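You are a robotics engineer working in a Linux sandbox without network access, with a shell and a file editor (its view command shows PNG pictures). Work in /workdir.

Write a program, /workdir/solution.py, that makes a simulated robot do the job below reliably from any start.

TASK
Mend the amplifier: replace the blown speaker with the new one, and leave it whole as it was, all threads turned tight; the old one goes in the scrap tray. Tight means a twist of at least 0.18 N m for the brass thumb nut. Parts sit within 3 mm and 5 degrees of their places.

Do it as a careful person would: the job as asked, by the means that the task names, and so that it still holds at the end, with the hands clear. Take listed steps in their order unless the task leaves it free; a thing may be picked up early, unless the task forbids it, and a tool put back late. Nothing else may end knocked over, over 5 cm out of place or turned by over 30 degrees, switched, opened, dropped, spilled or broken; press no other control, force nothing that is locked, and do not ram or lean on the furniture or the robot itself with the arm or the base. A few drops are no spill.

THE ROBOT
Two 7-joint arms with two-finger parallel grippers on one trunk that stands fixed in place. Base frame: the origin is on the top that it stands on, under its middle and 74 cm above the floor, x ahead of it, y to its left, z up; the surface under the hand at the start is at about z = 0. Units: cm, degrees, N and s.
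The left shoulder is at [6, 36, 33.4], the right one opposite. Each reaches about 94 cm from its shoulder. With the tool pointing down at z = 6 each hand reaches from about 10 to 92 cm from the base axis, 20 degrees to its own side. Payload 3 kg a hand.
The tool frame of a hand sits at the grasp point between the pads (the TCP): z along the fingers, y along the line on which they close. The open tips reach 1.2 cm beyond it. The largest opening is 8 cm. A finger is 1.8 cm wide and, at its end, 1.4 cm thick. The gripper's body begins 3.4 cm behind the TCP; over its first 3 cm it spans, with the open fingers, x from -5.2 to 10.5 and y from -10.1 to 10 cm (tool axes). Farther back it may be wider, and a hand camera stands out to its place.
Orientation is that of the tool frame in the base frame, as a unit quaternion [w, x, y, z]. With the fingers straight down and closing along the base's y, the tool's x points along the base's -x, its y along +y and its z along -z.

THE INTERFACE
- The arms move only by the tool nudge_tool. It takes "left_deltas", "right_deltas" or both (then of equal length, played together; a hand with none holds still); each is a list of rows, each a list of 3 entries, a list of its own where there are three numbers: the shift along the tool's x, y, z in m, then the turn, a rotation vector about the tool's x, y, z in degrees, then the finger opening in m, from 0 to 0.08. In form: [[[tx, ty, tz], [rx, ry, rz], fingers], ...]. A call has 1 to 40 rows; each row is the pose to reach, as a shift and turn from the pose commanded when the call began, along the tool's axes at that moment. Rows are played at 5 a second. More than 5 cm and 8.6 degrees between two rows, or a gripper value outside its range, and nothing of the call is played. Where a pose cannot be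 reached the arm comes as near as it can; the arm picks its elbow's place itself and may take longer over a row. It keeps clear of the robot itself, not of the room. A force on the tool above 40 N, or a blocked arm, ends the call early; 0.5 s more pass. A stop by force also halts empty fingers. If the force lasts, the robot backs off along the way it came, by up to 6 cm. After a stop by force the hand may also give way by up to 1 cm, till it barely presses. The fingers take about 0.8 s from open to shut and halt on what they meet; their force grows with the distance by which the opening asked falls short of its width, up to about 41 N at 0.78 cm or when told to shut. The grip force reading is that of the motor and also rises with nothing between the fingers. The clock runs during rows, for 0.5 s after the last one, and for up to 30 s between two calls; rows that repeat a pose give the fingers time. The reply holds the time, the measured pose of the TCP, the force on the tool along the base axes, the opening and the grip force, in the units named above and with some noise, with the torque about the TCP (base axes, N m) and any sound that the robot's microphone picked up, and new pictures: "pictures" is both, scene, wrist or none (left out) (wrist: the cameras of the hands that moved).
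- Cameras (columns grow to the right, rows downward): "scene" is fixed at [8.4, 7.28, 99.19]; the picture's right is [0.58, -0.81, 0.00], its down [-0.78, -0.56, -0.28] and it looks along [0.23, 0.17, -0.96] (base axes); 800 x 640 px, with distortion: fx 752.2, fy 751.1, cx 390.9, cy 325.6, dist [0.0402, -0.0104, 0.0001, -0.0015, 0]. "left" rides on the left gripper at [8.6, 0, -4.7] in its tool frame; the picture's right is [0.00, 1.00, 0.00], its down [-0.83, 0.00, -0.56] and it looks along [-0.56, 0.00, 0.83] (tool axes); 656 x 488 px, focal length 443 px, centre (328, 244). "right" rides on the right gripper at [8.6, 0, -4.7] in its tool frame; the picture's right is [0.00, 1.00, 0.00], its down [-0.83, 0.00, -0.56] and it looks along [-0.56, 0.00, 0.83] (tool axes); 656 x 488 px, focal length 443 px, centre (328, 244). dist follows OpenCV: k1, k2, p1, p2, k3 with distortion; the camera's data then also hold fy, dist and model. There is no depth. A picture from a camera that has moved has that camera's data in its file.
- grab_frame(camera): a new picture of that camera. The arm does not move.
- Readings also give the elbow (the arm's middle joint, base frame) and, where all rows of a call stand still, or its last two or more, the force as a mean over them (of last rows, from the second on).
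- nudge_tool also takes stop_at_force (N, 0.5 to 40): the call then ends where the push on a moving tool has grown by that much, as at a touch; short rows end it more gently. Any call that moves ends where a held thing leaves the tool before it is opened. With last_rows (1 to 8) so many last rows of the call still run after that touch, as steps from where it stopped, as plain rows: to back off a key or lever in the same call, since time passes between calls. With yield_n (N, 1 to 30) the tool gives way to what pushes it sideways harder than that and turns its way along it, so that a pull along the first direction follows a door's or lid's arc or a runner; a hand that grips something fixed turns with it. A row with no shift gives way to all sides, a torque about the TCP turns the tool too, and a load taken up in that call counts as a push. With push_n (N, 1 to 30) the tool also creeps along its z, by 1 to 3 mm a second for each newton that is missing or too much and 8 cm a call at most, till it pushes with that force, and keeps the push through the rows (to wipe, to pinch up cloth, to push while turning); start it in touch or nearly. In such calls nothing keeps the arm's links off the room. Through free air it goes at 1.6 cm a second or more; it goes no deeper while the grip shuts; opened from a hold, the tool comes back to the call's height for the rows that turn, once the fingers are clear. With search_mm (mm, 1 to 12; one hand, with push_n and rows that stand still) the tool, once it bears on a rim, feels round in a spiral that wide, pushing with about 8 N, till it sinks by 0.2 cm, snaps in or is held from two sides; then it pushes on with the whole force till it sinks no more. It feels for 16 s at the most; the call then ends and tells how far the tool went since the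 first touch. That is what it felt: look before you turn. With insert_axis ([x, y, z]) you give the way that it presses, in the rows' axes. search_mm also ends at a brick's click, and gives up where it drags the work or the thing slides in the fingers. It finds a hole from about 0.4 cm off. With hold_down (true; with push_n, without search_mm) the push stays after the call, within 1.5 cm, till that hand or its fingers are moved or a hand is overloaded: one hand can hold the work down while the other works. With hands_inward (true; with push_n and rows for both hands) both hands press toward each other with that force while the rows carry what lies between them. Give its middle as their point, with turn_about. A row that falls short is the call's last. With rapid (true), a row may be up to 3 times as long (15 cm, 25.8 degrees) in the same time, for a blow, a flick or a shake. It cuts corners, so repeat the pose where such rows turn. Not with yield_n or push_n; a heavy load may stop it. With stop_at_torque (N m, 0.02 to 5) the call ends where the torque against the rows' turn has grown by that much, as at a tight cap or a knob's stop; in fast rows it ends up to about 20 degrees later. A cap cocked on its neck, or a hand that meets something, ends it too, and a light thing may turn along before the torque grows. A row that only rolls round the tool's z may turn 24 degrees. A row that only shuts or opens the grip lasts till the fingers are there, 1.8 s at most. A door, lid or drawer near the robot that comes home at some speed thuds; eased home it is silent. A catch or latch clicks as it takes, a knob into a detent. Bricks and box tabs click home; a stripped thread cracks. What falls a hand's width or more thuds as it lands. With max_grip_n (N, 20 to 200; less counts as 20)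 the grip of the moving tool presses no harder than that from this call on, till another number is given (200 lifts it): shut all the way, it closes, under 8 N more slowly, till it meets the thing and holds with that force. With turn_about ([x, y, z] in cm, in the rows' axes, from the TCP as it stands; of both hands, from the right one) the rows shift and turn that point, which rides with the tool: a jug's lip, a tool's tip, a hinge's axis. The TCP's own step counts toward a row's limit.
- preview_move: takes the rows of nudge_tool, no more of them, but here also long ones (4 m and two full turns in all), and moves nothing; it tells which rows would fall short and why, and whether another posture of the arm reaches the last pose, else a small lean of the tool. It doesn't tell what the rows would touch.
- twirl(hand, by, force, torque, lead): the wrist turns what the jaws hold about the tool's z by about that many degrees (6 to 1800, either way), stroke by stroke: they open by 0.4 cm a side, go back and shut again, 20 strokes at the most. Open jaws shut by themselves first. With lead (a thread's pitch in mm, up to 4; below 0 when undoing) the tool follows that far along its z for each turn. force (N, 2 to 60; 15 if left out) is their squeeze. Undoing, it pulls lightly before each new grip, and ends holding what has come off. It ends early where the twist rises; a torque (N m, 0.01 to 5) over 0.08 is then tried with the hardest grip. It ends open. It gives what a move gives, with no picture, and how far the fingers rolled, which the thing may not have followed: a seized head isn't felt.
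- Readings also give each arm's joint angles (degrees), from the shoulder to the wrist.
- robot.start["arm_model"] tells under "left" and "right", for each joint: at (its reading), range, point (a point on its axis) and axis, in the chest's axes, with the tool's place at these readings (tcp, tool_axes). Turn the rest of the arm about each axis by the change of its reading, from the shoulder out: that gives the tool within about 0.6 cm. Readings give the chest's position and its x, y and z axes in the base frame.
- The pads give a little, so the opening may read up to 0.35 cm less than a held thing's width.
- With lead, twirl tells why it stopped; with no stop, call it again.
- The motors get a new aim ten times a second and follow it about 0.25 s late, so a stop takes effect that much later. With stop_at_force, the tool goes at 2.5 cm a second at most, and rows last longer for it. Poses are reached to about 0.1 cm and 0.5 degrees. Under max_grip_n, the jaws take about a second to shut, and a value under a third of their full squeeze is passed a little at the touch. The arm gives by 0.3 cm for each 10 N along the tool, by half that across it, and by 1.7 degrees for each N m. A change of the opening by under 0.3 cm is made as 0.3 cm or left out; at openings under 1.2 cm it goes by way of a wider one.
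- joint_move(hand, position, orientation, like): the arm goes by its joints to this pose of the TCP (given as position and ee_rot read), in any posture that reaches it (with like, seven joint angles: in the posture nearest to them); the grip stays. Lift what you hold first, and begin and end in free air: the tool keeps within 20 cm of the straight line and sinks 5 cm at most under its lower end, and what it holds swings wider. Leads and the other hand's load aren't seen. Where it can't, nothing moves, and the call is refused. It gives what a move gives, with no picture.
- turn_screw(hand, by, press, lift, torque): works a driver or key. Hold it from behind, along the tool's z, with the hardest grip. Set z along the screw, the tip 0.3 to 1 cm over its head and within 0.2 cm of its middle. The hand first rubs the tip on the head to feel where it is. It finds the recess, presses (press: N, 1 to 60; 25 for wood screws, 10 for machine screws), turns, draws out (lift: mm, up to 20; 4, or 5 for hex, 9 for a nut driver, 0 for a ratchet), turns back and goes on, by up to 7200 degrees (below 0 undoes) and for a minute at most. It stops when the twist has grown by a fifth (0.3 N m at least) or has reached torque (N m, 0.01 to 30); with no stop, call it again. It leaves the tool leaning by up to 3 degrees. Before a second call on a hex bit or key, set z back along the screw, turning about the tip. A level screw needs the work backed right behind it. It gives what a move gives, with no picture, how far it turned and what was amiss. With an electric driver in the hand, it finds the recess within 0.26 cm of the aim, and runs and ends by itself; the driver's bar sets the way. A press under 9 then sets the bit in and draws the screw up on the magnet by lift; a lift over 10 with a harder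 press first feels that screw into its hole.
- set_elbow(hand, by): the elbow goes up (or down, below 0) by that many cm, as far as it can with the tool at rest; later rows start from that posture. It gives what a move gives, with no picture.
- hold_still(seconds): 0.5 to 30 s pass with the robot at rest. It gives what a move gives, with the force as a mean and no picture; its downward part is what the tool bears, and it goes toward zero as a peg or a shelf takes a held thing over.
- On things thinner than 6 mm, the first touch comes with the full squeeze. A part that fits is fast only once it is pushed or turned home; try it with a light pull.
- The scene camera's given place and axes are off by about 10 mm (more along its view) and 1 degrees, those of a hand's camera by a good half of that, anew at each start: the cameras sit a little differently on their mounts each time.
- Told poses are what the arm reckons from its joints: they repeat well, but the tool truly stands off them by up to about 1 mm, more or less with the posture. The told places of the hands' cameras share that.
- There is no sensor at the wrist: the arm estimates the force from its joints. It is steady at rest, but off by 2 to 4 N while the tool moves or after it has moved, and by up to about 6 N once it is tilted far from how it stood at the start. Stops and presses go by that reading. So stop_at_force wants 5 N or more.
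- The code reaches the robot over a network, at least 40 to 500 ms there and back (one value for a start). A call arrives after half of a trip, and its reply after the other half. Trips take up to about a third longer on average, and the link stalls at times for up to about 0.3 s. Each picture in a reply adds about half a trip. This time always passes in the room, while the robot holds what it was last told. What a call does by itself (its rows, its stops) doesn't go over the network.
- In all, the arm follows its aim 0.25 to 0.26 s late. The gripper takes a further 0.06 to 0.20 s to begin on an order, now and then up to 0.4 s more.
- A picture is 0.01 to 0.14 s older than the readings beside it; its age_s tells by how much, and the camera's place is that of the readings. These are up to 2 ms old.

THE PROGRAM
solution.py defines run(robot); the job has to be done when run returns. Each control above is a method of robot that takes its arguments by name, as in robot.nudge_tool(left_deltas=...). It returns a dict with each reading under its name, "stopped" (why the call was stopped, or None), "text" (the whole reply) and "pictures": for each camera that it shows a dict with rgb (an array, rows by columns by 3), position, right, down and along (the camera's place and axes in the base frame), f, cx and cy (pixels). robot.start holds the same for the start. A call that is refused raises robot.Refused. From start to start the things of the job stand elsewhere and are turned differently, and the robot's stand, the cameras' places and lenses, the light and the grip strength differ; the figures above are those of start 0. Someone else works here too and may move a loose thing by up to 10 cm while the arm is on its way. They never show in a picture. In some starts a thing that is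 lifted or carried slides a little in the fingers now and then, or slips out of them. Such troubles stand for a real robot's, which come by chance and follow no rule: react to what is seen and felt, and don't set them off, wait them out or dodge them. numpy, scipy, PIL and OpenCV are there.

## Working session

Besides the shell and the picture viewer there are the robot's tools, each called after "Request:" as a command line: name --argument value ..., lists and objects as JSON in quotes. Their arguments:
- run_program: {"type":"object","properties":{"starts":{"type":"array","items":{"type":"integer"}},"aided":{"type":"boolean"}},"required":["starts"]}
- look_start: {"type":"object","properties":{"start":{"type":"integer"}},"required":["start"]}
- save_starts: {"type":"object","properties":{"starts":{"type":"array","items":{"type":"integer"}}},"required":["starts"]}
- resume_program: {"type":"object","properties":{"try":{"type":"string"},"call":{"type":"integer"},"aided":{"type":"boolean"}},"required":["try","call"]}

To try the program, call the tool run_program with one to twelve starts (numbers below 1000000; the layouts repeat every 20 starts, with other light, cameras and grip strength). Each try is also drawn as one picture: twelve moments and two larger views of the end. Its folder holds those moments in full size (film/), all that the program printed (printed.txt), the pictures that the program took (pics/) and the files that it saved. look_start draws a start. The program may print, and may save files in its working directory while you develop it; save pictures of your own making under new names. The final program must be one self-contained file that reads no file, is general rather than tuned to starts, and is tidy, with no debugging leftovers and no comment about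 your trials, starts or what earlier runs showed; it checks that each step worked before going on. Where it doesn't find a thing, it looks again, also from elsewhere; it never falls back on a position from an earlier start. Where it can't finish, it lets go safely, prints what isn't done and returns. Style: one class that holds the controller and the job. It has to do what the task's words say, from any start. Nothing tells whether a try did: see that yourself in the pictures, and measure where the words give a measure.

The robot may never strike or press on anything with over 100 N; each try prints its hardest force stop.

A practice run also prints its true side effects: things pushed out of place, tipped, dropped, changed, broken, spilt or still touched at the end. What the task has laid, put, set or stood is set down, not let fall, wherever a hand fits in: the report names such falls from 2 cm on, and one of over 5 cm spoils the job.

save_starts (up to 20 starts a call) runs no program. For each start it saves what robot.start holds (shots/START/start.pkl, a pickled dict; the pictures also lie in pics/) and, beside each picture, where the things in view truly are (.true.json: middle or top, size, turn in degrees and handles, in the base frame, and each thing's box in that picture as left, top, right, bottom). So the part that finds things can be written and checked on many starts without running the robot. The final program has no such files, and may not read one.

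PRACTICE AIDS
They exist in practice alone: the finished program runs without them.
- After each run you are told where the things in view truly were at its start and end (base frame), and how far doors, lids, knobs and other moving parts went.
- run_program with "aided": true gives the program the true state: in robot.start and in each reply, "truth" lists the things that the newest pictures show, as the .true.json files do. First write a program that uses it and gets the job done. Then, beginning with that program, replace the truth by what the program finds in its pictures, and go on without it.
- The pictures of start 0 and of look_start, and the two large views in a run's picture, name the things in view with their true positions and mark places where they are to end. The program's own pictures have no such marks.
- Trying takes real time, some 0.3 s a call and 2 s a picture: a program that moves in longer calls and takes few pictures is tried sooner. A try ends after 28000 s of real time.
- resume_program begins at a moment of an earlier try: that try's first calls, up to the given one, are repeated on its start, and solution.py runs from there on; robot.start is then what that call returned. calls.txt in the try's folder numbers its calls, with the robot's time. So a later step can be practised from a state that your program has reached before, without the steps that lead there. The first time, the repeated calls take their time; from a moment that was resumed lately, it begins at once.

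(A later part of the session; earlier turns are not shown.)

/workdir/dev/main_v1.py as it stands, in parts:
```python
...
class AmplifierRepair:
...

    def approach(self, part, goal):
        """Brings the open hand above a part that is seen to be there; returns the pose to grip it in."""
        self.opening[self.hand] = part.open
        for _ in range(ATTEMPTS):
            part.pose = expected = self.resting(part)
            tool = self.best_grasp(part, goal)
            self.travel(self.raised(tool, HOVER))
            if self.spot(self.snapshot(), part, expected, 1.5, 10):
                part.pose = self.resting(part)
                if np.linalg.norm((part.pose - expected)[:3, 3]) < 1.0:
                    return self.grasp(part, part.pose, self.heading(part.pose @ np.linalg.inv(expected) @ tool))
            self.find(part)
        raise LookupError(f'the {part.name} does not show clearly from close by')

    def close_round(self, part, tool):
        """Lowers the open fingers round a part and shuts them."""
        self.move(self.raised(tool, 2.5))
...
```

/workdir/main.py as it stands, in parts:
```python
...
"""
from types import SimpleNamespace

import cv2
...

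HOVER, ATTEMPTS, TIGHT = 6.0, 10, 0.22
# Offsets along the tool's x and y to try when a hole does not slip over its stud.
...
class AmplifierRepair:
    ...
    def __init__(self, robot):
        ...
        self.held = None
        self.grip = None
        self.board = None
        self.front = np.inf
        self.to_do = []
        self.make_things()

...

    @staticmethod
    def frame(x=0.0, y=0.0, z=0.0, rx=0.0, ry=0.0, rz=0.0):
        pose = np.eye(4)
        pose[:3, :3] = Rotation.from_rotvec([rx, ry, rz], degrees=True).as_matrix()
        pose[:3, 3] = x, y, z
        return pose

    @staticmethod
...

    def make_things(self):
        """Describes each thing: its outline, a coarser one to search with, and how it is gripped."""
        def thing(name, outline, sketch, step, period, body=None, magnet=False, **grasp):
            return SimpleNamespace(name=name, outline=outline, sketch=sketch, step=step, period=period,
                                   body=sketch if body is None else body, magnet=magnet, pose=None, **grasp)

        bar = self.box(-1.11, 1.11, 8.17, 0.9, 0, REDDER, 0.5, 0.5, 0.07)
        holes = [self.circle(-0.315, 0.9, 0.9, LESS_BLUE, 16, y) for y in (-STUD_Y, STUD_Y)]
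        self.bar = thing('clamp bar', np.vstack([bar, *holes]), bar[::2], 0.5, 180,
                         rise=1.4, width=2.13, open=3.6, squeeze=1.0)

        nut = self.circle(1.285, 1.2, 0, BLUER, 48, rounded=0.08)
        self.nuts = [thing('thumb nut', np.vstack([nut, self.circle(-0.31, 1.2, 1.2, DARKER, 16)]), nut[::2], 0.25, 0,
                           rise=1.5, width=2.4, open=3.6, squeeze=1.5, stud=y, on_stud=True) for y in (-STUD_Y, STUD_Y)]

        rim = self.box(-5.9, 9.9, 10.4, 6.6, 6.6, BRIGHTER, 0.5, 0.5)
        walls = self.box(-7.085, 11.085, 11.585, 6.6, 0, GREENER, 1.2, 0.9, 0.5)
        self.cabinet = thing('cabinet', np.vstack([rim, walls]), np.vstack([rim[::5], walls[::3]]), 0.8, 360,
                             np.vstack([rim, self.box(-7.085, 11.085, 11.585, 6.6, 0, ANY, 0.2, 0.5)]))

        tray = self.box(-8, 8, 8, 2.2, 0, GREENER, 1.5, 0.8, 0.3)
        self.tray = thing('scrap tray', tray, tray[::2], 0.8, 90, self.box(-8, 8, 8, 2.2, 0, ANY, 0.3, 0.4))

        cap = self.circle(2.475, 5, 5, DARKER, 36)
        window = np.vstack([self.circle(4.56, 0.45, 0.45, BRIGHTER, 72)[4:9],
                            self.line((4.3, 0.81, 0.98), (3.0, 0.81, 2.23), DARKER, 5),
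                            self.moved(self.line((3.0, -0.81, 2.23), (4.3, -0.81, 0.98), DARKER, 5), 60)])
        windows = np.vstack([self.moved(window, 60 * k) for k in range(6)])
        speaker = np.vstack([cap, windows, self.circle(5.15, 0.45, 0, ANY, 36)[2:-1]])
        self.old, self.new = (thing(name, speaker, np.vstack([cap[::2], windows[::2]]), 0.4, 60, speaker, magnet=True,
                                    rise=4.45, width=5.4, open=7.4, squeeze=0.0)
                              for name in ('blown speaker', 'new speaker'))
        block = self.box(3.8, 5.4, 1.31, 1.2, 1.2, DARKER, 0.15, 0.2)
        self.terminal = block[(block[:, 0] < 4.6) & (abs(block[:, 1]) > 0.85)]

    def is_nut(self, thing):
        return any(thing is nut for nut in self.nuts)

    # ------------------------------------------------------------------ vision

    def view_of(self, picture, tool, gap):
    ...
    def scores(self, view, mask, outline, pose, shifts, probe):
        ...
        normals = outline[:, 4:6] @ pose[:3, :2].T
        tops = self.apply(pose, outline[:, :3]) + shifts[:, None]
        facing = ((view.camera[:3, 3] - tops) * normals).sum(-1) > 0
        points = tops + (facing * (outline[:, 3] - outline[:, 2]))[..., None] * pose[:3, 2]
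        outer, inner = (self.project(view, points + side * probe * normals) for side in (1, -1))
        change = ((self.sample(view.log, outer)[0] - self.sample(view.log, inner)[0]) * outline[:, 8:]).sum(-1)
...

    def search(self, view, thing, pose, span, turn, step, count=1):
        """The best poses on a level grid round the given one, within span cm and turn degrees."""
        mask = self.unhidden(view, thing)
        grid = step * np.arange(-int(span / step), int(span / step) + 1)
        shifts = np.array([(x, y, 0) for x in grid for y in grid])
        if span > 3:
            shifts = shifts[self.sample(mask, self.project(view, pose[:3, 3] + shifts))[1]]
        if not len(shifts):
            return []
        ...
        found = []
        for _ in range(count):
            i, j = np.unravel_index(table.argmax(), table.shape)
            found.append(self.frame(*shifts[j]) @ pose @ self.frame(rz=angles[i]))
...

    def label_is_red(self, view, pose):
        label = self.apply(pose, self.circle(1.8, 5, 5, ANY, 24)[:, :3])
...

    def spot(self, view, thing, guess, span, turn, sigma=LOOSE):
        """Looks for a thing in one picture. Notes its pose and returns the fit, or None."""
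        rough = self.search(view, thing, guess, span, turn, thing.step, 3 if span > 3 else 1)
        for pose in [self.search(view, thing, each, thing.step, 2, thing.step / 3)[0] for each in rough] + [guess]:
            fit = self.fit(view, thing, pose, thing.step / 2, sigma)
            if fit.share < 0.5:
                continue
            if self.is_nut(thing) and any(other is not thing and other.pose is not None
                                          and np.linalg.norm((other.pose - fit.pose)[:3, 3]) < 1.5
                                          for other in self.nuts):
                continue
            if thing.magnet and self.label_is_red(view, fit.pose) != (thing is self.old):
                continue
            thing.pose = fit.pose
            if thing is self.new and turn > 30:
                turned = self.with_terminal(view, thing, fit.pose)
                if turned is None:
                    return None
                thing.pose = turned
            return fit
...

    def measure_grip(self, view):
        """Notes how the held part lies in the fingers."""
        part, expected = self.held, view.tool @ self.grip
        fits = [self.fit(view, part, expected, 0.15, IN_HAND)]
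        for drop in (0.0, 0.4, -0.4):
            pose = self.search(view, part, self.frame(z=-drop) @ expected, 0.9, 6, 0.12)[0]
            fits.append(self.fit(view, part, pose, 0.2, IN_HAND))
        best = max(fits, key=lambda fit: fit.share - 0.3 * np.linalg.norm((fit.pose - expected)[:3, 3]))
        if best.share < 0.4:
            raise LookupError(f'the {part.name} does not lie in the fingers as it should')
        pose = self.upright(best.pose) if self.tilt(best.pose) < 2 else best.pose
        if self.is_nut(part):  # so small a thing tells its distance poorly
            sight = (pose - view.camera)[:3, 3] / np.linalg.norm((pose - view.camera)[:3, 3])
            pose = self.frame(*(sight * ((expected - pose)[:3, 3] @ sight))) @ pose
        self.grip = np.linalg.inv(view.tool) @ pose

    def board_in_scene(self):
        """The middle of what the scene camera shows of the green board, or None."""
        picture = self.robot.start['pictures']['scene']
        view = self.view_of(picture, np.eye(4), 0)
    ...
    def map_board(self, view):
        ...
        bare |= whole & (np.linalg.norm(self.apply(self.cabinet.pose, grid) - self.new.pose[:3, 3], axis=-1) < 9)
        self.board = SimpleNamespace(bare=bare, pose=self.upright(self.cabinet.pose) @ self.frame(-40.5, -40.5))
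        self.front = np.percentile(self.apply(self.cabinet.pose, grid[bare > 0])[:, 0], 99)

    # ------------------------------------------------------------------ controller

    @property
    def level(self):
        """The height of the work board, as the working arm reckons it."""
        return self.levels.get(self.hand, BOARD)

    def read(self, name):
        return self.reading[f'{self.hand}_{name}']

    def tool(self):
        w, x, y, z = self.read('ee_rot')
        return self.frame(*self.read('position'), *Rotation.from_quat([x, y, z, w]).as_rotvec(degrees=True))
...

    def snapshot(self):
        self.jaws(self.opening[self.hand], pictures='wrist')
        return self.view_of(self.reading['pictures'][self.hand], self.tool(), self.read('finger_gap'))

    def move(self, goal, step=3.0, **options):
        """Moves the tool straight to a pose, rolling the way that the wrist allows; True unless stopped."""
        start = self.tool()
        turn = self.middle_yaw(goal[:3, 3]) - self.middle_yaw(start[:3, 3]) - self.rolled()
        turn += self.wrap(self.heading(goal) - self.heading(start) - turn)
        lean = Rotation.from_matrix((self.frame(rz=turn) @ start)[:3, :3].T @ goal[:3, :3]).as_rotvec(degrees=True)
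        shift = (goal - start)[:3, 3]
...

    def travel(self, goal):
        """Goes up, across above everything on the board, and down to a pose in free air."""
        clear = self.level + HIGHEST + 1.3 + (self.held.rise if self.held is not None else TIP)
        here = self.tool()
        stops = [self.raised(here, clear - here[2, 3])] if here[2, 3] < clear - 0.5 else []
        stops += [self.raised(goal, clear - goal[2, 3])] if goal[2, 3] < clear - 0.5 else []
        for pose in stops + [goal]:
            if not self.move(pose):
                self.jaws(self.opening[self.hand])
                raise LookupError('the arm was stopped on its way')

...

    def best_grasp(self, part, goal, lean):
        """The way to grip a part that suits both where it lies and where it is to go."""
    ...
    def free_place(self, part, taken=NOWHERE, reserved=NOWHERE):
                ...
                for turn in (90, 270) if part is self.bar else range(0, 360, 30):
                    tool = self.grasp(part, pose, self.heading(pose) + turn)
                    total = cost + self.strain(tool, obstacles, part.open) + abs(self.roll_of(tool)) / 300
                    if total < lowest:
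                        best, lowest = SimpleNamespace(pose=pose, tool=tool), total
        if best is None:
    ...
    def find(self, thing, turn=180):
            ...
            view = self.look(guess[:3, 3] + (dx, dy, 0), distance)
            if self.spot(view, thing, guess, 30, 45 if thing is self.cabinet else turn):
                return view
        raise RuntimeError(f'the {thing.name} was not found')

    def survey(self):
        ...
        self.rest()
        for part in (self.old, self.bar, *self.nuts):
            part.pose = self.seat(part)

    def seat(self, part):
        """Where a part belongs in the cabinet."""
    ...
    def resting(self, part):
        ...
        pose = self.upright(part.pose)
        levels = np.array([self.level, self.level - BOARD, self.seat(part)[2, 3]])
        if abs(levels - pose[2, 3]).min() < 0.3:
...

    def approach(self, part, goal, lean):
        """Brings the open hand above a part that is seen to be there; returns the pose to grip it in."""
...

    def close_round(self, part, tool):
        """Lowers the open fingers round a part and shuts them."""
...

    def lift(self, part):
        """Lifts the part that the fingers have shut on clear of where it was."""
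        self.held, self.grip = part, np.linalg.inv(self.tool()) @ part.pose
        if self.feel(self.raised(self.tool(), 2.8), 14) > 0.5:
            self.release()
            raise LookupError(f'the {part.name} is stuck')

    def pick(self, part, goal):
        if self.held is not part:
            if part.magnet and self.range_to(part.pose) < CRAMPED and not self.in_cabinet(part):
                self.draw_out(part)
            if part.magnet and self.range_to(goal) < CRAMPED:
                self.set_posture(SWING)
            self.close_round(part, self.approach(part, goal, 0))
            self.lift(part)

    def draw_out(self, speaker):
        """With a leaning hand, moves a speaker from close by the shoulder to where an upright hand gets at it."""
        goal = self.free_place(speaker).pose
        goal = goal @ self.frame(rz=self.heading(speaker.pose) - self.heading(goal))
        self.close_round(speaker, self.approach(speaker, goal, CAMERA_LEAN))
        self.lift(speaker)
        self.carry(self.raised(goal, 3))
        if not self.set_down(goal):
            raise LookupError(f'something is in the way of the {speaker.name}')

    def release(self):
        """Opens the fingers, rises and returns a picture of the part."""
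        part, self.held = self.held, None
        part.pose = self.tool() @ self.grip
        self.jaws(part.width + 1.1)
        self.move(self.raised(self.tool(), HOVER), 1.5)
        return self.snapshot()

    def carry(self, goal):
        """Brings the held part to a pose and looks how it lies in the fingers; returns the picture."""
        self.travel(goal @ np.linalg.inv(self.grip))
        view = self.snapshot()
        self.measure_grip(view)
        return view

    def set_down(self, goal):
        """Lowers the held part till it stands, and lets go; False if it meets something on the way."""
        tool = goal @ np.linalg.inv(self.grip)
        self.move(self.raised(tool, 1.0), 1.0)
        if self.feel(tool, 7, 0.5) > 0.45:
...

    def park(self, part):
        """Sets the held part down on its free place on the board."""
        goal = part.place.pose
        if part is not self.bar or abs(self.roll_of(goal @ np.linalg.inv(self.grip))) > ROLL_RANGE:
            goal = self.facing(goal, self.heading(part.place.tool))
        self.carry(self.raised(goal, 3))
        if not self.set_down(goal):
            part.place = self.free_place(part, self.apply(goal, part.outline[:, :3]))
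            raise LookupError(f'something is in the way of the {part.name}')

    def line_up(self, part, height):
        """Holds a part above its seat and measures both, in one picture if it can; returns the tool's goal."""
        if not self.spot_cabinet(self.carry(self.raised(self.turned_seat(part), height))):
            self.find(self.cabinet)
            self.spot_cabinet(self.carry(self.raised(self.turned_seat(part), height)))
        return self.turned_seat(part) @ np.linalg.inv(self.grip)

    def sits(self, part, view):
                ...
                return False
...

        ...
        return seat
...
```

```bash
cd /workdir && cat > dev/edit1.py <<'E'
import re
s=open('/workdir/main.py').read()
def rep(a,b,n=1):
    global s
    assert s.count(a)==n,(s.count(a),a)
    s=s.replace(a,b)
def meth(name,new):
    global s
    m=re.search(r'    def '+name+r'\(.*?(?=\n    def |\n    @|\n    # ----|\n\n\ndef run)',s,re.S)
    assert m,name
    s=s[:m.start()]+(new.strip('\n')+'\n' if new else '')+s[m.end()+(0 if new else 1):]

rep('from types import SimpleNamespace\n','from itertools import chain, product\nfrom types import SimpleNamespace\n')
rep('HOVER, ATTEMPTS, TIGHT = 6.0, 10, 0.22','HOVER, ATTEMPTS, TIGHT, CROWDED = 6.0, 12, 0.22, 4')
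rep("        self.grip = None\n        self.board","        self.grip = None\n        self.idle_force = 0.0\n        self.board")

meth('make_things','''
    def make_things(self):
        """Describes each thing: its outline, a coarser one to search with, and how it is gripped.

        Lifts are heights above the ground to search at, and roam is how far from the board.
        Awkward grips are the hand's leans and its shifts along the part for when a plain grip has no room.
        """
        def thing(name, **details):
            usual = dict(pose=None, place=None, located=False, magnet=False, toppled=False, shapes=[{}],
                         lifts=(0, 5.6), roam=np.inf, body=details['sketch'])
            return SimpleNamespace(name=name, **{**usual, **details})

        bar = self.box(-1.11, 1.11, 8.17, 0.9, 0, REDDER, 0.5, 0.5, 0.07)
        holes = [self.circle(-0.315, 0.9, 0.9, LESS_BLUE, 16, y) for y in (-STUD_Y, STUD_Y)]
        self.bar = thing('clamp bar', outline=np.vstack([bar, *holes]), sketch=bar[::2], step=0.5, period=180,
                         rise=1.4, width=2.13, open=3.6, squeeze=1.0,
                         awkward_grips=list(product((0, 40), (0, -3, 3, -6, 6))))

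        nut = self.circle(1.285, 1.2, 0, BLUER, 48, rounded=0.08)
        face = [[1.285 * np.sin(a), 0.6, 1.285 * (1 + np.cos(a)), 1.285 * (1 - np.cos(a)), 0, 1, 0, 0, *BLUER]
                for a in np.linspace(-1, 1, 12)]
        wheel = np.vstack([face, self.line((1.285, -0.45, 2.57), (1.285, 0.45, 2.57), BLUER, 8, 2.57, 1.285)])
        wheel = np.vstack([wheel, self.moved(wheel, 180)])
        on_face = dict(outline=np.vstack([nut, self.circle(-0.31, 1.2, 1.2, DARKER, 16)]), sketch=nut[::2], period=0,
                       toppled=False, roam=12, rise=1.5, width=2.4, squeeze=1.5)
        on_rim = dict(outline=wheel, sketch=wheel[::2], period=180,
                      toppled=True, roam=4, rise=1.7, width=1.2, squeeze=0.0)
        self.nuts = [thing('thumb nut', **on_face, shapes=[on_face, on_rim], step=0.25, open=3.6,
                           awkward_grips=[(40, 0)], stud=y, on_stud=True) for y in (-STUD_Y, STUD_Y)]

        rim = self.box(-5.9, 9.9, 10.4, 6.6, 6.6, BRIGHTER, 0.5, 0.5)
        walls = self.box(-7.085, 11.085, 11.585, 6.6, 0, GREENER, 1.2, 0.9, 0.5)
        outside = self.box(-7.085, 11.085, 11.585, 6.6, 0, ANY, 0.2, 0.5)
        self.cabinet = thing('cabinet', outline=np.vstack([rim, walls]), sketch=np.vstack([rim[::5], walls[::3]]),
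                             step=0.8, period=360, lifts=(0, -1, 1),
                             body=np.vstack([rim, outside, self.moved(outside[::2], lift=-5.4)]))

        tray = self.box(-8, 8, 8, 2.2, 0, GREENER, 1.5, 0.8, 0.3)
        self.tray = thing('scrap tray', outline=tray, sketch=tray[::2], step=0.8, period=90, lifts=(0,),
                          body=self.box(-8, 8, 8, 2.2, 0, ANY, 0.3, 0.4))

        cap = self.circle(2.475, 5, 5, DARKER, 36)
        window = np.vstack([self.circle(4.56, 0.45, 0.45, BRIGHTER, 72)[4:9],
                            self.line((4.3, 0.81, 0.98), (3.0, 0.81, 2.23), DARKER, 5),
                            self.moved(self.line((3.0, -0.81, 2.23), (4.3, -0.81, 0.98), DARKER, 5), 60)])
        windows = np.vstack([self.moved(window, 60 * k) for k in range(6)])
        speaker = np.vstack([cap, windows, self.circle(5.15, 0.45, 0, ANY, 36)[2:-1]])
        self.old, self.new = (thing(name, outline=speaker, sketch=np.vstack([cap[::2], windows[::2]]), body=speaker,
                                    step=0.4, period=60, magnet=True, rise=4.45, width=5.4, open=7.4, squeeze=0.0,
                                    awkward_grips=[(34, 0)]) for name in ('blown speaker', 'new speaker'))
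        block = self.box(3.8, 5.4, 1.31, 1.2, 1.2, DARKER, 0.15, 0.2)
        self.terminal = block[(block[:, 0] < 4.6) & (abs(block[:, 1]) > 0.85)]
''')

rep('''        tops = self.apply(pose, outline[:, :3]) + shifts[:, None]
''','''        tops = self.apply(pose, outline[:, :3] - outline[:, 7:8] * UP) + shifts[:, None]
''')
rep('''        points = tops + (facing * (outline[:, 3] - outline[:, 2]))[..., None] * pose[:3, 2]
''','''        points = tops + (facing * (outline[:, 3] - outline[:, 2] + 2 * outline[:, 7]))[..., None] * pose[:3, 2]
''')
rep('''    def search(self, view, thing, pose, span, turn, step, count=1):
        """The best poses on a level grid round the given one, within span cm and turn degrees."""
        mask = self.unhidden(view, thing)
        grid = step * np.arange(-int(span / step), int(span / step) + 1)
        shifts = np.array([(x, y, 0) for x in grid for y in grid])
        if span > 3:
            shifts = shifts[self.sample(mask, self.project(view, pose[:3, 3] + shifts))[1]]
''','''    def search(self, view, thing, pose, span, turn, step):
        """The best poses on a grid round the given one, within span cm and turn degrees."""
        mask = self.unhidden(view, thing)
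        grid = step * np.arange(-int(span / step), int(span / step) + 1)
        shifts = np.array([(x, y, 0) for x in grid for y in grid])
        if span > WIDE:
            if self.board is not None and thing is not self.cabinet and thing is not self.tray:
                shifts = shifts[self.off_board(pose[:3, 3] + shifts) < thing.roam]
                shifts[:, 2] = self.ground(pose[:3, 3] + shifts) - self.level
            shifts = shifts[self.sample(mask, self.project(view, pose[:3, 3] + shifts))[1]]
''')
rep("        for _ in range(count):\n            i, j","        for _ in range(4 if span > WIDE else 1):\n            i, j")
rep("HOVER, ATTEMPTS, TIGHT, CROWDED = 6.0, 12, 0.22, 4","HOVER, ATTEMPTS, TIGHT, CROWDED, WIDE = 6.0, 12, 0.22, 4, 3")

meth('label_is_red','''
    def is_itself(self, view, thing, pose):
        """Tells a thing from others of its shape: a speaker by its label, a nut from the other one."""
        if thing.magnet:
            label = self.apply(pose, self.circle(1.8, 5, 5, ANY, 24)[:, :3])
            colours = self.sample(view.log, self.project(view, label))[0]
            return (np.median(colours[:, 0] - colours[:, 1]) > 0.6) == (thing is self.old)
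        return not (self.is_nut(thing) and any(
            np.linalg.norm(np.cross((nut.pose - pose)[:3, 3], self.sight(view, pose))) < 1.5
            for nut in self.nuts if nut is not thing))
''')
rep('''    @staticmethod
    def sample(image''','''    @staticmethod
    def sight(view, pose):
        line = (pose - view.camera)[:3, 3]
        return line / np.linalg.norm(line)

    @staticmethod
    def sample(image''')
meth('spot','''
    def spot(self, view, thing, guess, span, turn, sigma=LOOSE):
        """Looks for a thing in one picture. Notes its pose and returns the fit, or None."""
        poses = (self.search(view, thing, rough, thing.step, 2, thing.step / 3)[0]
                 for lift in (thing.lifts if span > 2 else (0,))
                 for rough in self.search(view, thing, self.raised(guess, lift), span, turn, thing.step))
        best, share = None, 0.65 if span > WIDE else 0.5
        for pose in chain(poses, [guess]):
            fit = self.fit(view, thing, pose, thing.step / 2, sigma)
            if fit.share > share and self.is_itself(view, thing, fit.pose):
                best, share = fit, fit.share
            if share > 0.8:
                break
        if best is None:
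            return None
        pose = self.with_terminal(view, thing, best.pose) if thing is self.new and turn > 30 else best.pose
        thing.pose, thing.located = best.pose if pose is None else pose, pose is not None
        return best if thing.located else None
''')
meth('measure_grip','''
    def measure_grip(self, view):
        """Notes how the held part lies in the fingers; False if that doesn't show."""
        part, expected = self.held, view.tool @ self.grip
        fits = [self.fit(view, part, expected, 0.15, IN_HAND)]
        for drop in (0.0, 0.4, -0.4, 0.8, 1.2, 1.6):
            if drop < 0.5 or max(fit.share for fit in fits) < 0.65:
                pose = self.search(view, part, self.raised(expected, -drop), 0.9, 8, 0.12)[0]
                fits.append(self.fit(view, part, pose, 0.2, IN_HAND))
        best = max(fits, key=lambda fit: fit.share - 0.2 * np.linalg.norm((fit.pose - expected)[:3, 3]))
        if best.share < 0.55 or part.toppled:
            return False
        pose = self.upright(best.pose) if self.tilt(best.pose) < 2 else best.pose
        if self.is_nut(part):  # so small a thing tells its distance poorly
            sight = self.sight(view, pose)
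            pose = self.frame(*(sight * ((expected - pose)[:3, 3] @ sight))) @ pose
        self.grip = np.linalg.inv(view.tool) @ pose
        return True
''')
rep('''        self.board = SimpleNamespace(bare=bare, pose=self.upright(self.cabinet.pose) @ self.frame(-40.5, -40.5))
''','''        self.board = SimpleNamespace(bare=bare, away=cv2.distanceTransform(1 - whole, cv2.DIST_L2, 3),
                                     pose=self.upright(self.cabinet.pose) @ self.frame(-40.5, -40.5))
''')
rep('''        self.front = np.percentile(self.apply(self.cabinet.pose, grid[bare > 0])[:, 0], 99)
''','''        self.front = np.percentile(self.apply(self.cabinet.pose, grid[bare > 0])[:, 0], 99)

    def off_board(self, points):
        return self.sample(self.board.away, self.apply(np.linalg.inv(self.board.pose), points)[..., 1::-1])[0]

    def in_cabinet(self, points):
        return (abs(self.apply(np.linalg.inv(self.cabinet.pose), points)[..., :2] - (2, 0)) < (8.5, 11)).all(-1)

    def ground(self, points):
        """The height of what lies below each point: the cabinet's floor, the tray's, the table or the board."""
        in_tray = (abs(self.apply(np.linalg.inv(self.tray.pose), points)[..., :2]) < 7.5).all(-1)
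        return self.level + np.select([self.in_cabinet(points), in_tray, self.off_board(points) > 1.5],
                                      [FLOOR, TRAY_FLOOR, -BOARD])
''')
m=re.search(r"    def in_cabinet\(self, part\):\n.*\n\n",s); s=s[:m.start()]+s[m.end():]

meth('snapshot','''
    def snapshot(self):
        self.jaws(self.opening[self.hand], pictures='wrist')
        self.idle_force = self.read('contact_force')[2]
        return self.view_of(self.reading['pictures'][self.hand], self.tool(), self.read('finger_gap'))

    def load(self):
        """How much harder the tool is pulled down than in free air, where the last picture was taken."""
        return self.idle_force - self.read('contact_force')[2]
''')
meth('travel','''
    def travel(self, goal):
        """Goes up, across above everything on the board, and down to a pose in free air."""
        clear = self.level + HIGHEST + 1.8 + (self.held.rise if self.held is not None else TIP)
        below, drop = clear - self.tool()[2, 3], clear - goal[2, 3]
        stops = [self.raised(self.tool(), below)] if below > 0.5 else []
        stops.append(self.raised(goal, drop) if drop > 0.5 else goal)
        if not all(self.move(pose) for pose in stops) or (drop > 0.5 and self.feel(goal, 12) > 0.5):
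            raise LookupError('the arm was stopped on its way')
''')
meth('strain','''
    def crowding(self, tool, obstacles, opening):
        """0 if the hand has room at this pose, and more than CROWDED if it would touch something."""
        x, y, z = self.apply(np.linalg.inv(tool), obstacles).T
        palm = np.maximum(abs(x - 2.65) - 7.85, abs(y) - 10.1)[z < 0.35 - PALM]
        half = 0.75 + 0.18 * (TIP - z)
        fingers = np.maximum(abs(x) - 1.05, abs(abs(y) - opening / 2 - half) - half)[z < TIP]
        return sum(10 * max(0, 0.5 - room) + max(0, 1.0 - room)
                   for room in (palm.min(initial=9) - 0.3, fingers.min(initial=9)))

    def strain(self, tool, obstacles=NOWHERE, opening=0.0):
        """How unfit a pose of the tool is: 0 if it is in easy reach and the hand has room."""
        reach = np.linalg.norm(self.apply(tool, (0, 0, -FLANGE)) - self.shoulder())
        cost = max(0, 35 - reach) / 3 + max(0, reach - 78) + max(0, abs(self.roll_of(tool)) - ROLL_RANGE)
        cost += max(0, CRAMPED - self.range_to(tool, self.other_hand())) / 3
        corners = self.apply(tool, HAND_CORNERS)
        cost += max(0, np.minimum(corners[:, 0] - self.front - 1, 30 - corners[:, 2]).max())
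        return cost + self.crowding(tool, obstacles, opening)
''')
meth('grasp','''
    def grasp(self, part, pose, turn, lean=0.0, shift=0.0):
        """The tool's pose for gripping a part; a leaning hand stays higher, as a corner of its fingers dips."""
        dip = max(0, 0.9 * np.sin(np.radians(lean)) - TIP * (1 - np.cos(np.radians(lean))))
        return self.downward(self.apply(pose, (0, shift, part.rise + dip)), self.heading(pose) + turn, lean)
''')
meth('best_grasp','''
    def best_grasp(self, part, goal=None, grips=((0, 0),)):
        """The way to grip a part that suits both where it lies and where it is to go."""
        obstacles = self.obstacles(part)
        poses = [part.pose] if goal is None or not part.period else [part.pose, goal]

        def cost(way):
            turn, lean, shift = way
            askew = self.wrap(turn - 90, 180) / 60 if part.toppled else 0
            return askew ** 2 + lean / 100 + abs(shift) / 10 + sum(
                self.strain(tool, obstacles, part.open) + (self.roll_of(tool) / 200) ** 2
                for tool in (self.grasp(part, pose, *way) for pose in poses))

        turns = (90, 270) if part is self.bar else range(0, 360, 10)
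        return self.grasp(part, part.pose, *min(((turn, *grip) for turn in turns for grip in grips), key=cost))
''')
rep("                    tool = self.grasp(part, pose, self.heading(pose) + turn)\n","                    tool = self.grasp(part, pose, turn)\n")
rep("best, lowest = SimpleNamespace(pose=pose, tool=tool), total","best, lowest = pose, total")
rep("        return self.grasp(nut, self.cabinet.pose @ self.frame(0, nut.stud, level), yaw)","        return self.downward(self.apply(self.cabinet.pose, (0, nut.stud, level + nut.rise)), yaw)")
rep('''            if self.spot(view, thing, guess, 30, 45 if thing is self.cabinet else turn):
                return view
''','''            for shape in thing.shapes:
                vars(thing).update(shape)
                if self.spot(view, thing, guess, 30, 45 if thing is self.cabinet else turn):
                    return view
''')
rep('''        for part in (self.old, self.bar, *self.nuts):
            part.pose = self.seat(part)
''','''        for part in (self.old, self.bar, *self.nuts):
            part.pose, part.located = self.seat(part), True
        self.new.located = False
''')
rep("levels = np.array([self.level, self.level - BOARD, self.seat(part)[2, 3]])","levels = np.array([self.level, self.ground(pose[:3, 3]), self.seat(part)[2, 3]])")
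meth('approach','''
    def approach(self, part, goal):
        """Brings the open hand above a part and sees that it is there; returns the pose to grip it in."""
        part.pose = expected = self.resting(part)
        tool = self.best_grasp(part, goal)
        view = self.hover(part, tool)
        if not self.spot(view, part, expected, 1.5, 10) or np.linalg.norm((part.pose - expected)[:3, 3]) > 1.0:
            raise LookupError(f'the {part.name} is not where it was')
        part.pose = self.resting(part)
        return part.pose @ np.linalg.inv(expected) @ tool

    def hover(self, part, tool):
        self.opening[self.hand], part.located = part.open, False
        self.travel(self.raised(tool, HOVER))
        return self.snapshot()
''')
meth('close_round','''
    def take(self, part, tool):
        """Lowers the open fingers round a part, shuts them and lifts it."""
        part.located = False
        if self.feel(tool, 8) < 0.65:
            self.jaws(part.squeeze)
            if -0.3 < self.read('finger_gap') - part.width < (1.7 if part.toppled else 0.3):
                if not self.lift(part):
                    raise LookupError(f'the {part.name} is stuck')
                return
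            self.jaws(part.open)
        self.move(self.raised(self.tool(), HOVER))
        raise LookupError(f'the fingers missed the {part.name}')
''')
meth('lift','''
    def lift(self, part):
        """Lifts the part that the fingers have shut on clear of where it was; False if it doesn't come alone."""
        start = self.tool()
        self.held, self.grip = part, np.linalg.inv(start) @ part.pose
        if self.feel(self.raised(start, 2.8), 14) < 0.5 and self.load() < 9:
            return True
        self.feel(start, 14)
        self.release()
        return False

    def locate(self, part):
        """Turns to the hand that is to take a part, and looks for the part unless it is known where it lies."""
        if part is not self.new:
            self.use(self.worker)
        elif not self.in_cabinet(part.pose[:3, 3]):
            self.use(self.hands_for(part.pose)[0])
        if not part.located:
            self.find(part)

    def is_awkward(self, part):
        """Whether an upright hand can't take a part as it lies."""
        if part.toppled or self.in_cabinet(part.pose[:3, 3]):
            return part.toppled
        if part.magnet:
            return self.range_to(part.pose) < CRAMPED
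        return self.strain(self.best_grasp(part), self.obstacles(part), part.open) > CROWDED
''')
meth('pick','''
    def pick(self, part, goal):
        if self.held is part:
            return
        self.locate(part)
        if self.is_awkward(part):
            self.draw_out(part)
            self.locate(part)
        if part.toppled:
            raise LookupError(f'the {part.name} still stands on its rim')
        if part.magnet and self.range_to(goal) < CRAMPED:
            self.set_posture(SWING)
        self.take(part, self.approach(part, goal))
''')
meth('draw_out','''
    def draw_out(self, part):
        """Moves an awkwardly lying part to a free place; a nut that stands on its rim is tipped over there."""
        part.pose = self.resting(part)
        if self.strain(self.best_grasp(part, None, part.awkward_grips), self.obstacles(part), part.open) > CROWDED:
            self.use(self.other_hand())
            self.find(part)
        tool = self.best_grasp(part, None, part.awkward_grips)
        self.hover(part, tool)
        self.take(part, tool)
        if part.toppled:
            self.grip = np.linalg.inv(self.grasp(part, np.eye(4), 0, -8))
        self.park(part)
''')
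rep("        self.jaws(part.width + 1.1)\n","        self.jaws(self.read('finger_gap') + 1.2)\n")
meth('carry','''
    def carry(self, goal):
        """Brings the held part to a pose and looks how it lies in the fingers; returns the picture."""
        part = self.held
        self.travel(goal @ np.linalg.inv(self.grip))
        view = self.snapshot()
        if not self.measure_grip(view):
            self.park(part)
            raise LookupError(f'the {part.name} did not lie in the fingers as it should')
        return view
''')
meth('set_down','')
meth('facing','')
meth('park','''
    def park(self, part):
        """Lowers the held part onto its place outside the cabinet till it stands, and lets go."""
        if part.place is None:
            part.place = self.free_place(part)
        obstacles = self.obstacles(part)

        def cost(pose):
            tool = pose @ np.linalg.inv(self.grip)
            return self.strain(tool, obstacles, part.open) + abs(self.roll_of(tool) - self.rolled()) / 300

        goal = min((part.place @ self.frame(rz=turn) for turn in range(0, 360, 180 if part is self.bar else 10)),
                   key=cost)
        self.travel(self.raised(goal, 3.5) @ np.linalg.inv(self.grip))
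        slack = 0.8 if self.measure_grip(self.snapshot()) else 2.5
        tool = goal @ np.linalg.inv(self.grip)
        self.feel(self.raised(tool, 1.0), 7)
        if self.feel(tool, 7, 0.6) > slack:
            self.move(self.raised(self.tool(), HOVER))
            part.place = self.free_place(part, self.apply(goal, part.outline[:, :3]))
            raise LookupError(f'something is in the way of the {part.name}')
        view = self.release()
        if part.toppled or not self.spot(view, part, goal, 1.5, 10):
            self.find(part)
''')
meth('turned_seat','''
    def turned_seat(self, part):
        """The held part's goal; a nut is turned so that the wrist has room to screw it on."""
        seat = self.upright(self.seat(part))
        if self.is_nut(part):
            seat = seat @ self.frame(rz=70 - self.roll_of(seat @ np.linalg.inv(self.grip)))
        return seat
''')
rep('''            if self.tool()[2, 3] - start > 0.2:
                return False
            if self.read('contact_force')[2] < -5:
                break
''','''            if self.load() > 5:
                break
            if self.tool()[2, 3] - start > 0.2:
                return False
''')
rep("for pull in (0.3, 0.15, 0.15, 0.15):","for pull in (0.3, 0.1, 0.1, 0.15, 0.15):")
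rep('''                nut.on_stud = False
                nut.pose = self.upright(self.tool() @ self.frame(z=nut.rise, ry=180))
                return self.lift(nut)
''','''                nut.pose = self.upright(self.tool() @ self.frame(z=nut.rise, ry=180))
                nut.on_stud = nut.located = False
                if self.lift(nut):
                    return
                nut.on_stud = True
                break
''')
rep('''        """Brings the open fingers round a nut on its stud; returns the level of the nut's foot."""
''','''        """Brings the open fingers round a nut on its stud; returns the level of the nut's foot."""
        self.use(self.worker)
''')
meth('plan_places','''
    def in_tray(self):
        return self.frame(*self.tray.pose[:2, 3], self.level + TRAY_FLOOR, rz=self.heading(self.old.pose))

    def plan_places(self):
        """Chooses where the bar and the nuts will wait; the bar comes last and leaves first."""
        taken = self.apply(self.in_tray(), self.old.body[:, :3])
        self.bar.place = self.free_place(self.bar, taken)
        fingers = self.box(-3.7, 3.7, 1.2, 0, 0, ANY, 0, 0.5)
        reserved = self.apply(self.bar.place, np.vstack([self.bar.body, fingers])[:, :3])
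        for nut in self.nuts:
            nut.place = self.free_place(nut, taken, reserved)
            taken = np.vstack([taken, self.apply(nut.place, nut.body[:, :3])])

    def put_aside(self, part):
        """Takes a part to its waiting place, unless it has come to lie there."""
        if self.held is not part:
            self.locate(part)
            if not part.toppled and np.linalg.norm((part.pose - part.place)[:3, 3]) < 0.7:
                return
        self.pick(part, part.place)
        self.park(part)
''')
meth('take_off_nut','''
    def take_off_nut(self, nut):
        if nut.on_stud:
            self.unscrew(nut)
        self.put_aside(nut)
''')
meth('take_off_bar','')
meth('scrap_old','''
    def scrap_old(self):
        self.old.place = self.in_tray()
        self.pick(self.old, self.old.place)
        view = self.carry(self.frame(*(5 * self.tool()[:2, 0]), 11) @ self.old.place)
        if not self.spot(view, self.tray, self.upright(self.tray.pose), 2.9, 8):
            self.find(self.tray)
        self.old.place = self.in_tray()
        self.park(self.old)
        if not self.is_scrapped():
            raise LookupError('the blown speaker does not stand in the tray')
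''')
meth('fit_new','')
meth('fit_bar','')
rep("('take off the clamp bar', self.take_off_bar)","('take off the clamp bar', self.put_aside, self.bar)")
rep("('fit the new speaker', self.fit_new)","('fit the new speaker', self.fit_part, self.new)")
rep("('fit the clamp bar', self.fit_bar)","('fit the clamp bar', self.fit_part, self.bar)")
rep("                self.held.place = self.free_place(self.held)\n","")
open('/workdir/main.py','w').write(s)
E
python dev/edit1.py && python -m pyflakes main.py; wc -l main.py; awk 'length>120{print FILENAME": "FNR}' main.py; grep -n "self.facing\|set_down\|close_round\|in_cabinet" main.py; python - <<'E'
import re
s=open('/workdir/main.py').read()
print([m.start() for m in re.finditer(r'\n\n\n    ',s)], re.findall(r'[^\n]\n    def \w+',s))
E
```

```text
1160 main.py
416:    def in_cabinet(self, points):
422:        return self.level + np.select([self.in_cabinet(points), in_tray, self.off_board(points) > 1.5],
822:        elif not self.in_cabinet(part.pose[:3, 3]):
829:        if part.toppled or self.in_cabinet(part.pose[:3, 3]):
[] ['d\n    def frame', 'd\n    def apply', 'd\n    def heading', 'd\n    def tilt', 'd\n    def wrap', 'd\n    def circle', 'd\n    def line', 'd\n    def moved', 'd\n    def project', 'd\n    def sight', 'd\n    def sample', 'd\n    def soften', 'y\n    def level']
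python3.13: No module named pyflakes
```

```bash
cd /workdir && python - <<'E'
s=open('main.py').read()
def rep(a,b,n=1):
    global s
    assert s.count(a)==n,(s.count(a),a)
    s=s.replace(a,b)
rep("            if self.board is not None and thing is not self.cabinet and thing is not self.tray:","            if thing.roam and self.board is not None:")
rep("lifts=(0, 5.6), roam=np.inf, body","lifts=(0, 5.6), roam=30, body")
rep("step=0.8, period=360, lifts=(0, -1, 1),","step=0.8, period=360, lifts=(0, -1, 1), roam=None,")
rep("period=90, lifts=(0,),\n                          body","period=90, lifts=(0,),\n                          roam=None, body")
rep("Lifts are heights above the ground to search at, and roam is how far from the board.","Lifts are the heights to search at, and roam is how far from the board a lost part is looked for.")
open('main.py','w').write(s)
E
cat > dev/t_b.py <<'E'
from lib import *
import glob
from multiprocessing import Pool
def first(run):
    J=job(); V=views(run); n=min(V); v=load(J,V[n]); g=V[n]['poses']['cab']
    whole = NS(**vars(J.cabinet)); whole.sketch = np.vstack([whole.sketch, J.moved(J.bar.sketch[::2], lift=6.2)])
    t=time.time(); f=J.spot(v,whole,g,20,180,main.UNCALIBRATED)
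    return '%s %s %s %.1f'%(run,f and round(f.share,2),f and show(J,f.pose),time.time()-t)
if __name__=='__main__':
    runs=[r.split('/')[-2] for r in sorted(glob.glob('/workdir/runs/01[5679]*/views.pkl'))]
    for l in Pool(4).map(first,runs): print(l)
    J=job(); V=views('019_start39')
    for n in (259,271,289):
        v=load(J,V[n]); J.grip=V[259]['grip']; t=time.time(); print(J.measure_grip(v),show(J,J.grip@J.frame(ry=180)),time.time()-t)
E
cd dev; nproc; OMP_NUM_THREADS=1 python t_b.py
```

```text
2
015_start1 0.89 [30.26 18.45  2.43] [ 0.6  0.2 -0.2] 31.6
015_start14 0.89 [30.92 18.41  2.73] [-0.2 -0.4  0.3] 31.9
015_start18 0.95 [30.57 19.46  0.79] [ 0.9 -0.5 -0.3] 10.4
015_start2 0.92 [30.13 18.24  0.61] [-0.3  0.2  0.7] 11.5
016_start21 0.95 [30.19 19.29  0.58] [-0.1 -0.   0.8] 11.5
016_start22 0.87 [30.04 19.08  0.7 ] [ 0.2 -0.4 -0.5] 10.7
016_start23 0.94 [29.37 18.86  2.1 ] [-0.3 -0.1 -0.3] 34.1
016_start24 0.93 [29.92 17.69  0.91] [-0.6  0.5  0.1] 10.5
016_start25 0.93 [30.25 18.93  1.24] [0.1 0.2 0.3] 10.9
016_start26 0.85 [29.6  19.25  1.03] [-0.1  0.4 -0.1] 11.4
017_start27 0.94 [30.01 19.05  0.55] [-0.3 -0.1 -0. ] 10.2
017_start28 0.94 [30.01 19.06  1.62] [0.1 0.4 0.5] 10.9
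017_start29 1.0 [29.9  19.36  0.32] [0.4 0.1 0. ] 10.3
017_start30 0.94 [30.25 19.3   1.16] [ 0.1 -0.2 -0.2] 10.3
017_start31 0.95 [29.53 18.46  0.2 ] [ 0.  -0.   0.4] 11.4
017_start32 0.87 [30.19 19.02 -0.12] [-0.2  0.1 -0.3] 22.9
017_start33 1.0 [30.4  18.18  0.63] [-0.7 -0.3  0.3] 10.9
017_start34 0.93 [30.14 18.4   0.81] [ 0.3 -0.1  0.6] 10.7
017_start35 0.95 [29.49 18.5   0.49] [-0.1  0.1 -0.3] 9.6
017_start36 1.0 [29.49 19.16  1.04] [ 0.1  0.6 -0. ] 11.1
017_start37 0.94 [29.87 18.62  0.6 ] [-0.2  0.1 -0.1] 10.9
017_start39 0.95 [29.63 19.16 -0.52] [ 0.4 -0.   0.2] 21.6
019_start30 0.94 [30.25 19.3   1.16] [ 0.1 -0.2 -0.2] 11.9
019_start32 0.77 [30.2  18.99 -0.08] [-0.1  0.1 -0.3] 28.1
019_start34 0.9 [30.16 18.38  0.82] [ 0.3 -0.   0.7] 12.1
019_start35 0.89 [29.49 18.51  0.47] [-0.2  0.3 -0.3] 10.1
019_start38 0.97 [30.6  19.16 -0.13] [ 0.3  0.1 -0.4] 10.9
019_start39 0.94 [29.61 19.15 -0.54] [0.3 0.2 0.2] 12.3
True [0.05 0.01 5.5 ] [ -0.4   0.5 -53.2] 0.5551402568817139
True [0.07 0.01 5.51] [ -0.1   0.5 -53.2] 0.5478494167327881
False [ 0.03 -0.07  4.5 ] [ -0.2   0.2 -50.1] 0.811591386795044
```

```bash
cd /workdir && cat > dev/t_c.py <<'E'
from lib import *
import glob
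from multiprocessing import Pool
def prep(run):
    J=job(); V=views(run); ns=sorted(V)
    k=next(i for i,n in enumerate(ns) if V[n]['poses']['bar'] is not None)
    load(J,V[ns[k]]); poses={t:getattr(J,t).pose for t in ('cabinet','tray','new')}
    v=load(J,V[ns[k-1]])
    for t,p in poses.items(): getattr(J,t).pose=p
    J.map_board(v); return J,V
def one(run):
    J,V=prep(run); out=[]
    far=[n for n in sorted(V) if V[n]['tool'][2,3]>20 and V[n]['poses']['bar'] is not None and V[n]['held'] is None]
    for n in far[:: max(1,len(far)//4)]:
        v=load(J,V[n]); nut=J.nuts[0]
        tr=[np.array(t['centre']) for t in v and V[n]['truth'] or [] if t['name'].startswith('brass') and 'centre' in t]
        for si,shape in enumerate(nut.shapes):
            vars(nut).update(shape); t=time.time()
            for lift in nut.lifts:
                for rough in J.search(v,nut,J.frame(30,15,J.level+lift),30,180,nut.step):
                    f=J.fit(v,nut,J.search(v,nut,rough,nut.step,2,nut.step/3)[0],nut.step/2,main.LOOSE)
                    c=J.apply(f.pose,(0,0,1.285 if si else .6)); s=(c-v.camera[:3,3]); s/=np.linalg.norm(s)
                    ray=min([np.linalg.norm(np.cross(p-c,s)) for p in tr]+[99]); d=min([np.linalg.norm(p-c) for p in tr]+[99])
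                    if f.share>0.55: out.append('%s %d shape %d lift %.0f share %.2f %s ray %.1f d %.1f t %.1f'%(run,n,si,lift,f.share,show(J,f.pose),ray,d,time.time()-t))
    return out
if __name__=='__main__':
    for o in Pool(2).map(one,sys.argv[1:]): print('\n'.join(o))
E
cd dev; OMP_NUM_THREADS=1 python t_c.py 019_start38 017_start39 017_start33 019_start30 016_start21 017_start36 | awk '!($4==0 && $(NF-2)<0.5)' | cut -c1-130
```

```text
019_start38 69 shape 1 lift 0 share 1.00 [26.55  6.24  1.04] [ -0.  -0. -26.] ray 0.1 d 0.2 t 2.0
019_start38 69 shape 1 lift 6 share 0.65 [28.21 13.64  7.75] [ 0.3  0.  69.5] ray 9.3 d 10.2 t 3.7
019_start38 69 shape 1 lift 6 share 0.70 [30.07 25.23  7.71] [  0.1  -0.2 -19.4] ray 0.2 d 0.6 t 3.8
019_start38 85 shape 1 lift 6 share 0.57 [29.93 25.68  7.69] [  0.1   0.  -62.6] ray 0.2 d 0.4 t 3.4
019_start38 85 shape 1 lift 6 share 0.57 [32.84 23.03  7.8 ] [-0.3 -0.  57.4] ray 4.0 d 4.0 t 3.5
019_start38 89 shape 1 lift 6 share 0.61 [39.46 29.26  7.71] [ 0.3  0.  -2.7] ray 10.2 d 10.2 t 2.0
019_start38 93 shape 1 lift 0 share 0.82 [31.63 21.98  2.04] [ 0.4  0.  47.8] ray 5.1 d 6.7 t 1.5
019_start38 93 shape 1 lift 0 share 0.61 [35.86 18.36  2.1 ] [ -0.2   0.  -86.6] ray 9.8 d 10.8 t 1.6

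017_start33 178 shape 0 lift 0 share 0.77 [25.91 -5.25  0.83] [-0. -0. -0.] ray 1.1 d 1.3 t 0.5
017_start33 178 shape 0 lift 0 share 0.89 [23.88 -9.34  0.79] [ 0.  0. -0.] ray 1.1 d 1.3 t 0.5
017_start33 178 shape 1 lift 0 share 0.88 [23.95 -9.13  0.84] [ -0.2   0.  -26. ] ray 1.3 d 1.3 t 2.8
017_start33 178 shape 1 lift 0 share 1.00 [25.97 -5.05  0.9 ] [  0.2  -0.  -13. ] ray 1.2 d 1.3 t 2.9
017_start33 178 shape 1 lift 0 share 0.78 [39.02 -1.39  1.29] [-0.3  0.1 70.5] ray 13.4 d 13.4 t 2.9
017_start33 178 shape 1 lift 6 share 0.65 [24.96 -5.86  6.47] [-0.  -0.  23.7] ray 1.1 d 6.6 t 5.7
017_start33 184 shape 0 lift 6 share 0.78 [24.08 -3.28  6.48] [-0.   0.1 -0. ] ray 0.4 d 5.9 t 0.7
017_start33 184 shape 1 lift 0 share 0.95 [26.02 -3.57  0.88] [ 0.1 -0.1  7. ] ray 0.2 d 0.8 t 2.3
017_start33 184 shape 1 lift 0 share 0.94 [24.1  -7.57  0.91] [  0.    0.2 -20.4] ray 0.2 d 0.8 t 2.4
017_start33 184 shape 1 lift 6 share 0.62 [48.12  7.46  6.51] [-0.   0.  65.1] ray 25.5 d 25.8 t 4.5
017_start33 414 shape 0 lift 6 share 0.78 [29.82 25.93  7.56] [0.4 0.  0. ] ray 0.1 d 0.5 t 0.6
017_start33 414 shape 1 lift 6 share 0.83 [34.5   2.98  6.83] [ -0.1  -0.  -64.1] ray 8.6 d 10.2 t 3.9
019_start30 92 shape 1 lift 0 share 0.57 [26.54  9.81  2.26] [  0.1  -0.  -69.6] ray 3.6 d 6.5 t 1.8
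019_start30 102 shape 1 lift 6 share 0.70 [30.42 12.43  7.96] [ 0.  -0.  78.4] ray 3.5 d 3.5 t 5.1
019_start30 102 shape 1 lift 6 share 0.56 [43.02  0.28  7.01] [  0.2  -0.  -84.3] ray 17.0 d 19.1 t 5.1
019_start30 139 shape 0 lift 6 share 0.96 [27.34 14.16  7.82] [-0.1 -0.1  0. ] ray 0.2 d 0.6 t 0.4
019_start30 139 shape 1 lift 6 share 0.79 [27.27 13.57  7.78] [ 0.1 -0.1 -8.9] ray 0.1 d 0.4 t 2.4
016_start21 176 shape 0 lift 0 share 0.84 [26.34 -4.23  0.77] [-0.  0.  0.] ray 0.9 d 0.9 t 0.5
016_start21 176 shape 0 lift 0 share 0.86 [24.35 -8.19  0.76] [ 0. -0.  0.] ray 0.9 d 0.9 t 0.5
016_start21 176 shape 1 lift 0 share 0.80 [26.4  -4.05  0.87] [ 0.  -0.1 -5.1] ray 0.7 d 1.2 t 2.8
016_start21 176 shape 1 lift 0 share 0.82 [24.41 -7.94  0.84] [ -0.2  -0.  -15.1] ray 0.7 d 1.3 t 2.8
016_start21 176 shape 1 lift 0 share 0.57 [30.26 -9.    1.32] [  0.    0.  -34.4] ray 5.7 d 5.7 t 2.8
016_start21 176 shape 1 lift 0 share 0.57 [24.62 35.58  0.92] [  0.   -0.  -26.8] ray 38.9 d 40.7 t 2.8
016_start21 180 shape 1 lift 6 share 0.57 [33.29  2.55  7.  ] [ -0.    0.  -61.4] ray 10.0 d 12.4 t 4.2
016_start21 184 shape 1 lift 0 share 0.93 [26.35 -4.7   0.75] [ -0.3  -0.  -15.5] ray 0.1 d 0.7 t 2.1
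016_start21 184 shape 1 lift 0 share 0.68 [39.31  0.16  1.29] [-0.2  0.  75.2] ray 13.8 d 14.2 t 2.1
016_start21 184 shape 1 lift 0 share 0.65 [35.98 19.27  2.05] [  0.   -0.  -90.2] ray 25.5 d 26.3 t 2.2
016_start21 188 shape 1 lift 6 share 0.60 [38.78 16.21  7.69] [-0.1  0.  -2.9] ray 24.9 d 25.9 t 4.2
016_start21 382 shape 1 lift 6 share 0.75 [30.02 11.98  7.71] [  0.1   0.  -49.6] ray 0.2 d 0.4 t 4.1
016_start21 386 shape 1 lift 0 share 0.63 [25.89 19.79  2.14] [-0. -0. -1.] ray 3.6 d 8.8 t 1.3
016_start21 386 shape 1 lift 6 share 0.65 [29.97 11.67  7.79] [-0.3  0.  25.7] ray 0.2 d 0.6 t 2.3
016_start21 386 shape 1 lift 6 share 0.62 [27.51 15.91  7.69] [  0.   -0.  -64.1] ray 3.8 d 4.7 t 2.3
017_start36 174 shape 1 lift 0 share 1.00 [26.25 -4.43  0.88] [  0.1  -0.  -13.7] ray 0.3 d 0.9 t 2.6
017_start36 174 shape 1 lift 0 share 0.88 [23.87 -8.49  0.82] [ -0.3  -0.  -11.2] ray 0.3 d 0.9 t 2.7
017_start36 180 shape 1 lift 0 share 0.95 [26.16 -4.38  0.79] [ 0.1 -0.1  7.8] ray 0.2 d 0.9 t 2.5
017_start36 180 shape 1 lift 0 share 0.75 [23.67 -8.54  0.87] [  0.   -0.  -40.1] ray 0.3 d 0.9 t 2.5
017_start36 180 shape 1 lift 6 share 0.58 [33.92  3.2   6.87] [  0.4   0.  -60.7] ray 10.3 d 13.0 t 4.6
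017_start36 378 shape 1 lift 6 share 0.78 [30.19 11.96  7.9 ] [  0.3   0.  -40. ] ray 0.2 d 0.6 t 4.2
017_start36 378 shape 1 lift 6 share 0.78 [29.94 25.54  7.64] [-0.1  0.  49.7] ray 0.1 d 0.3 t 4.2
```

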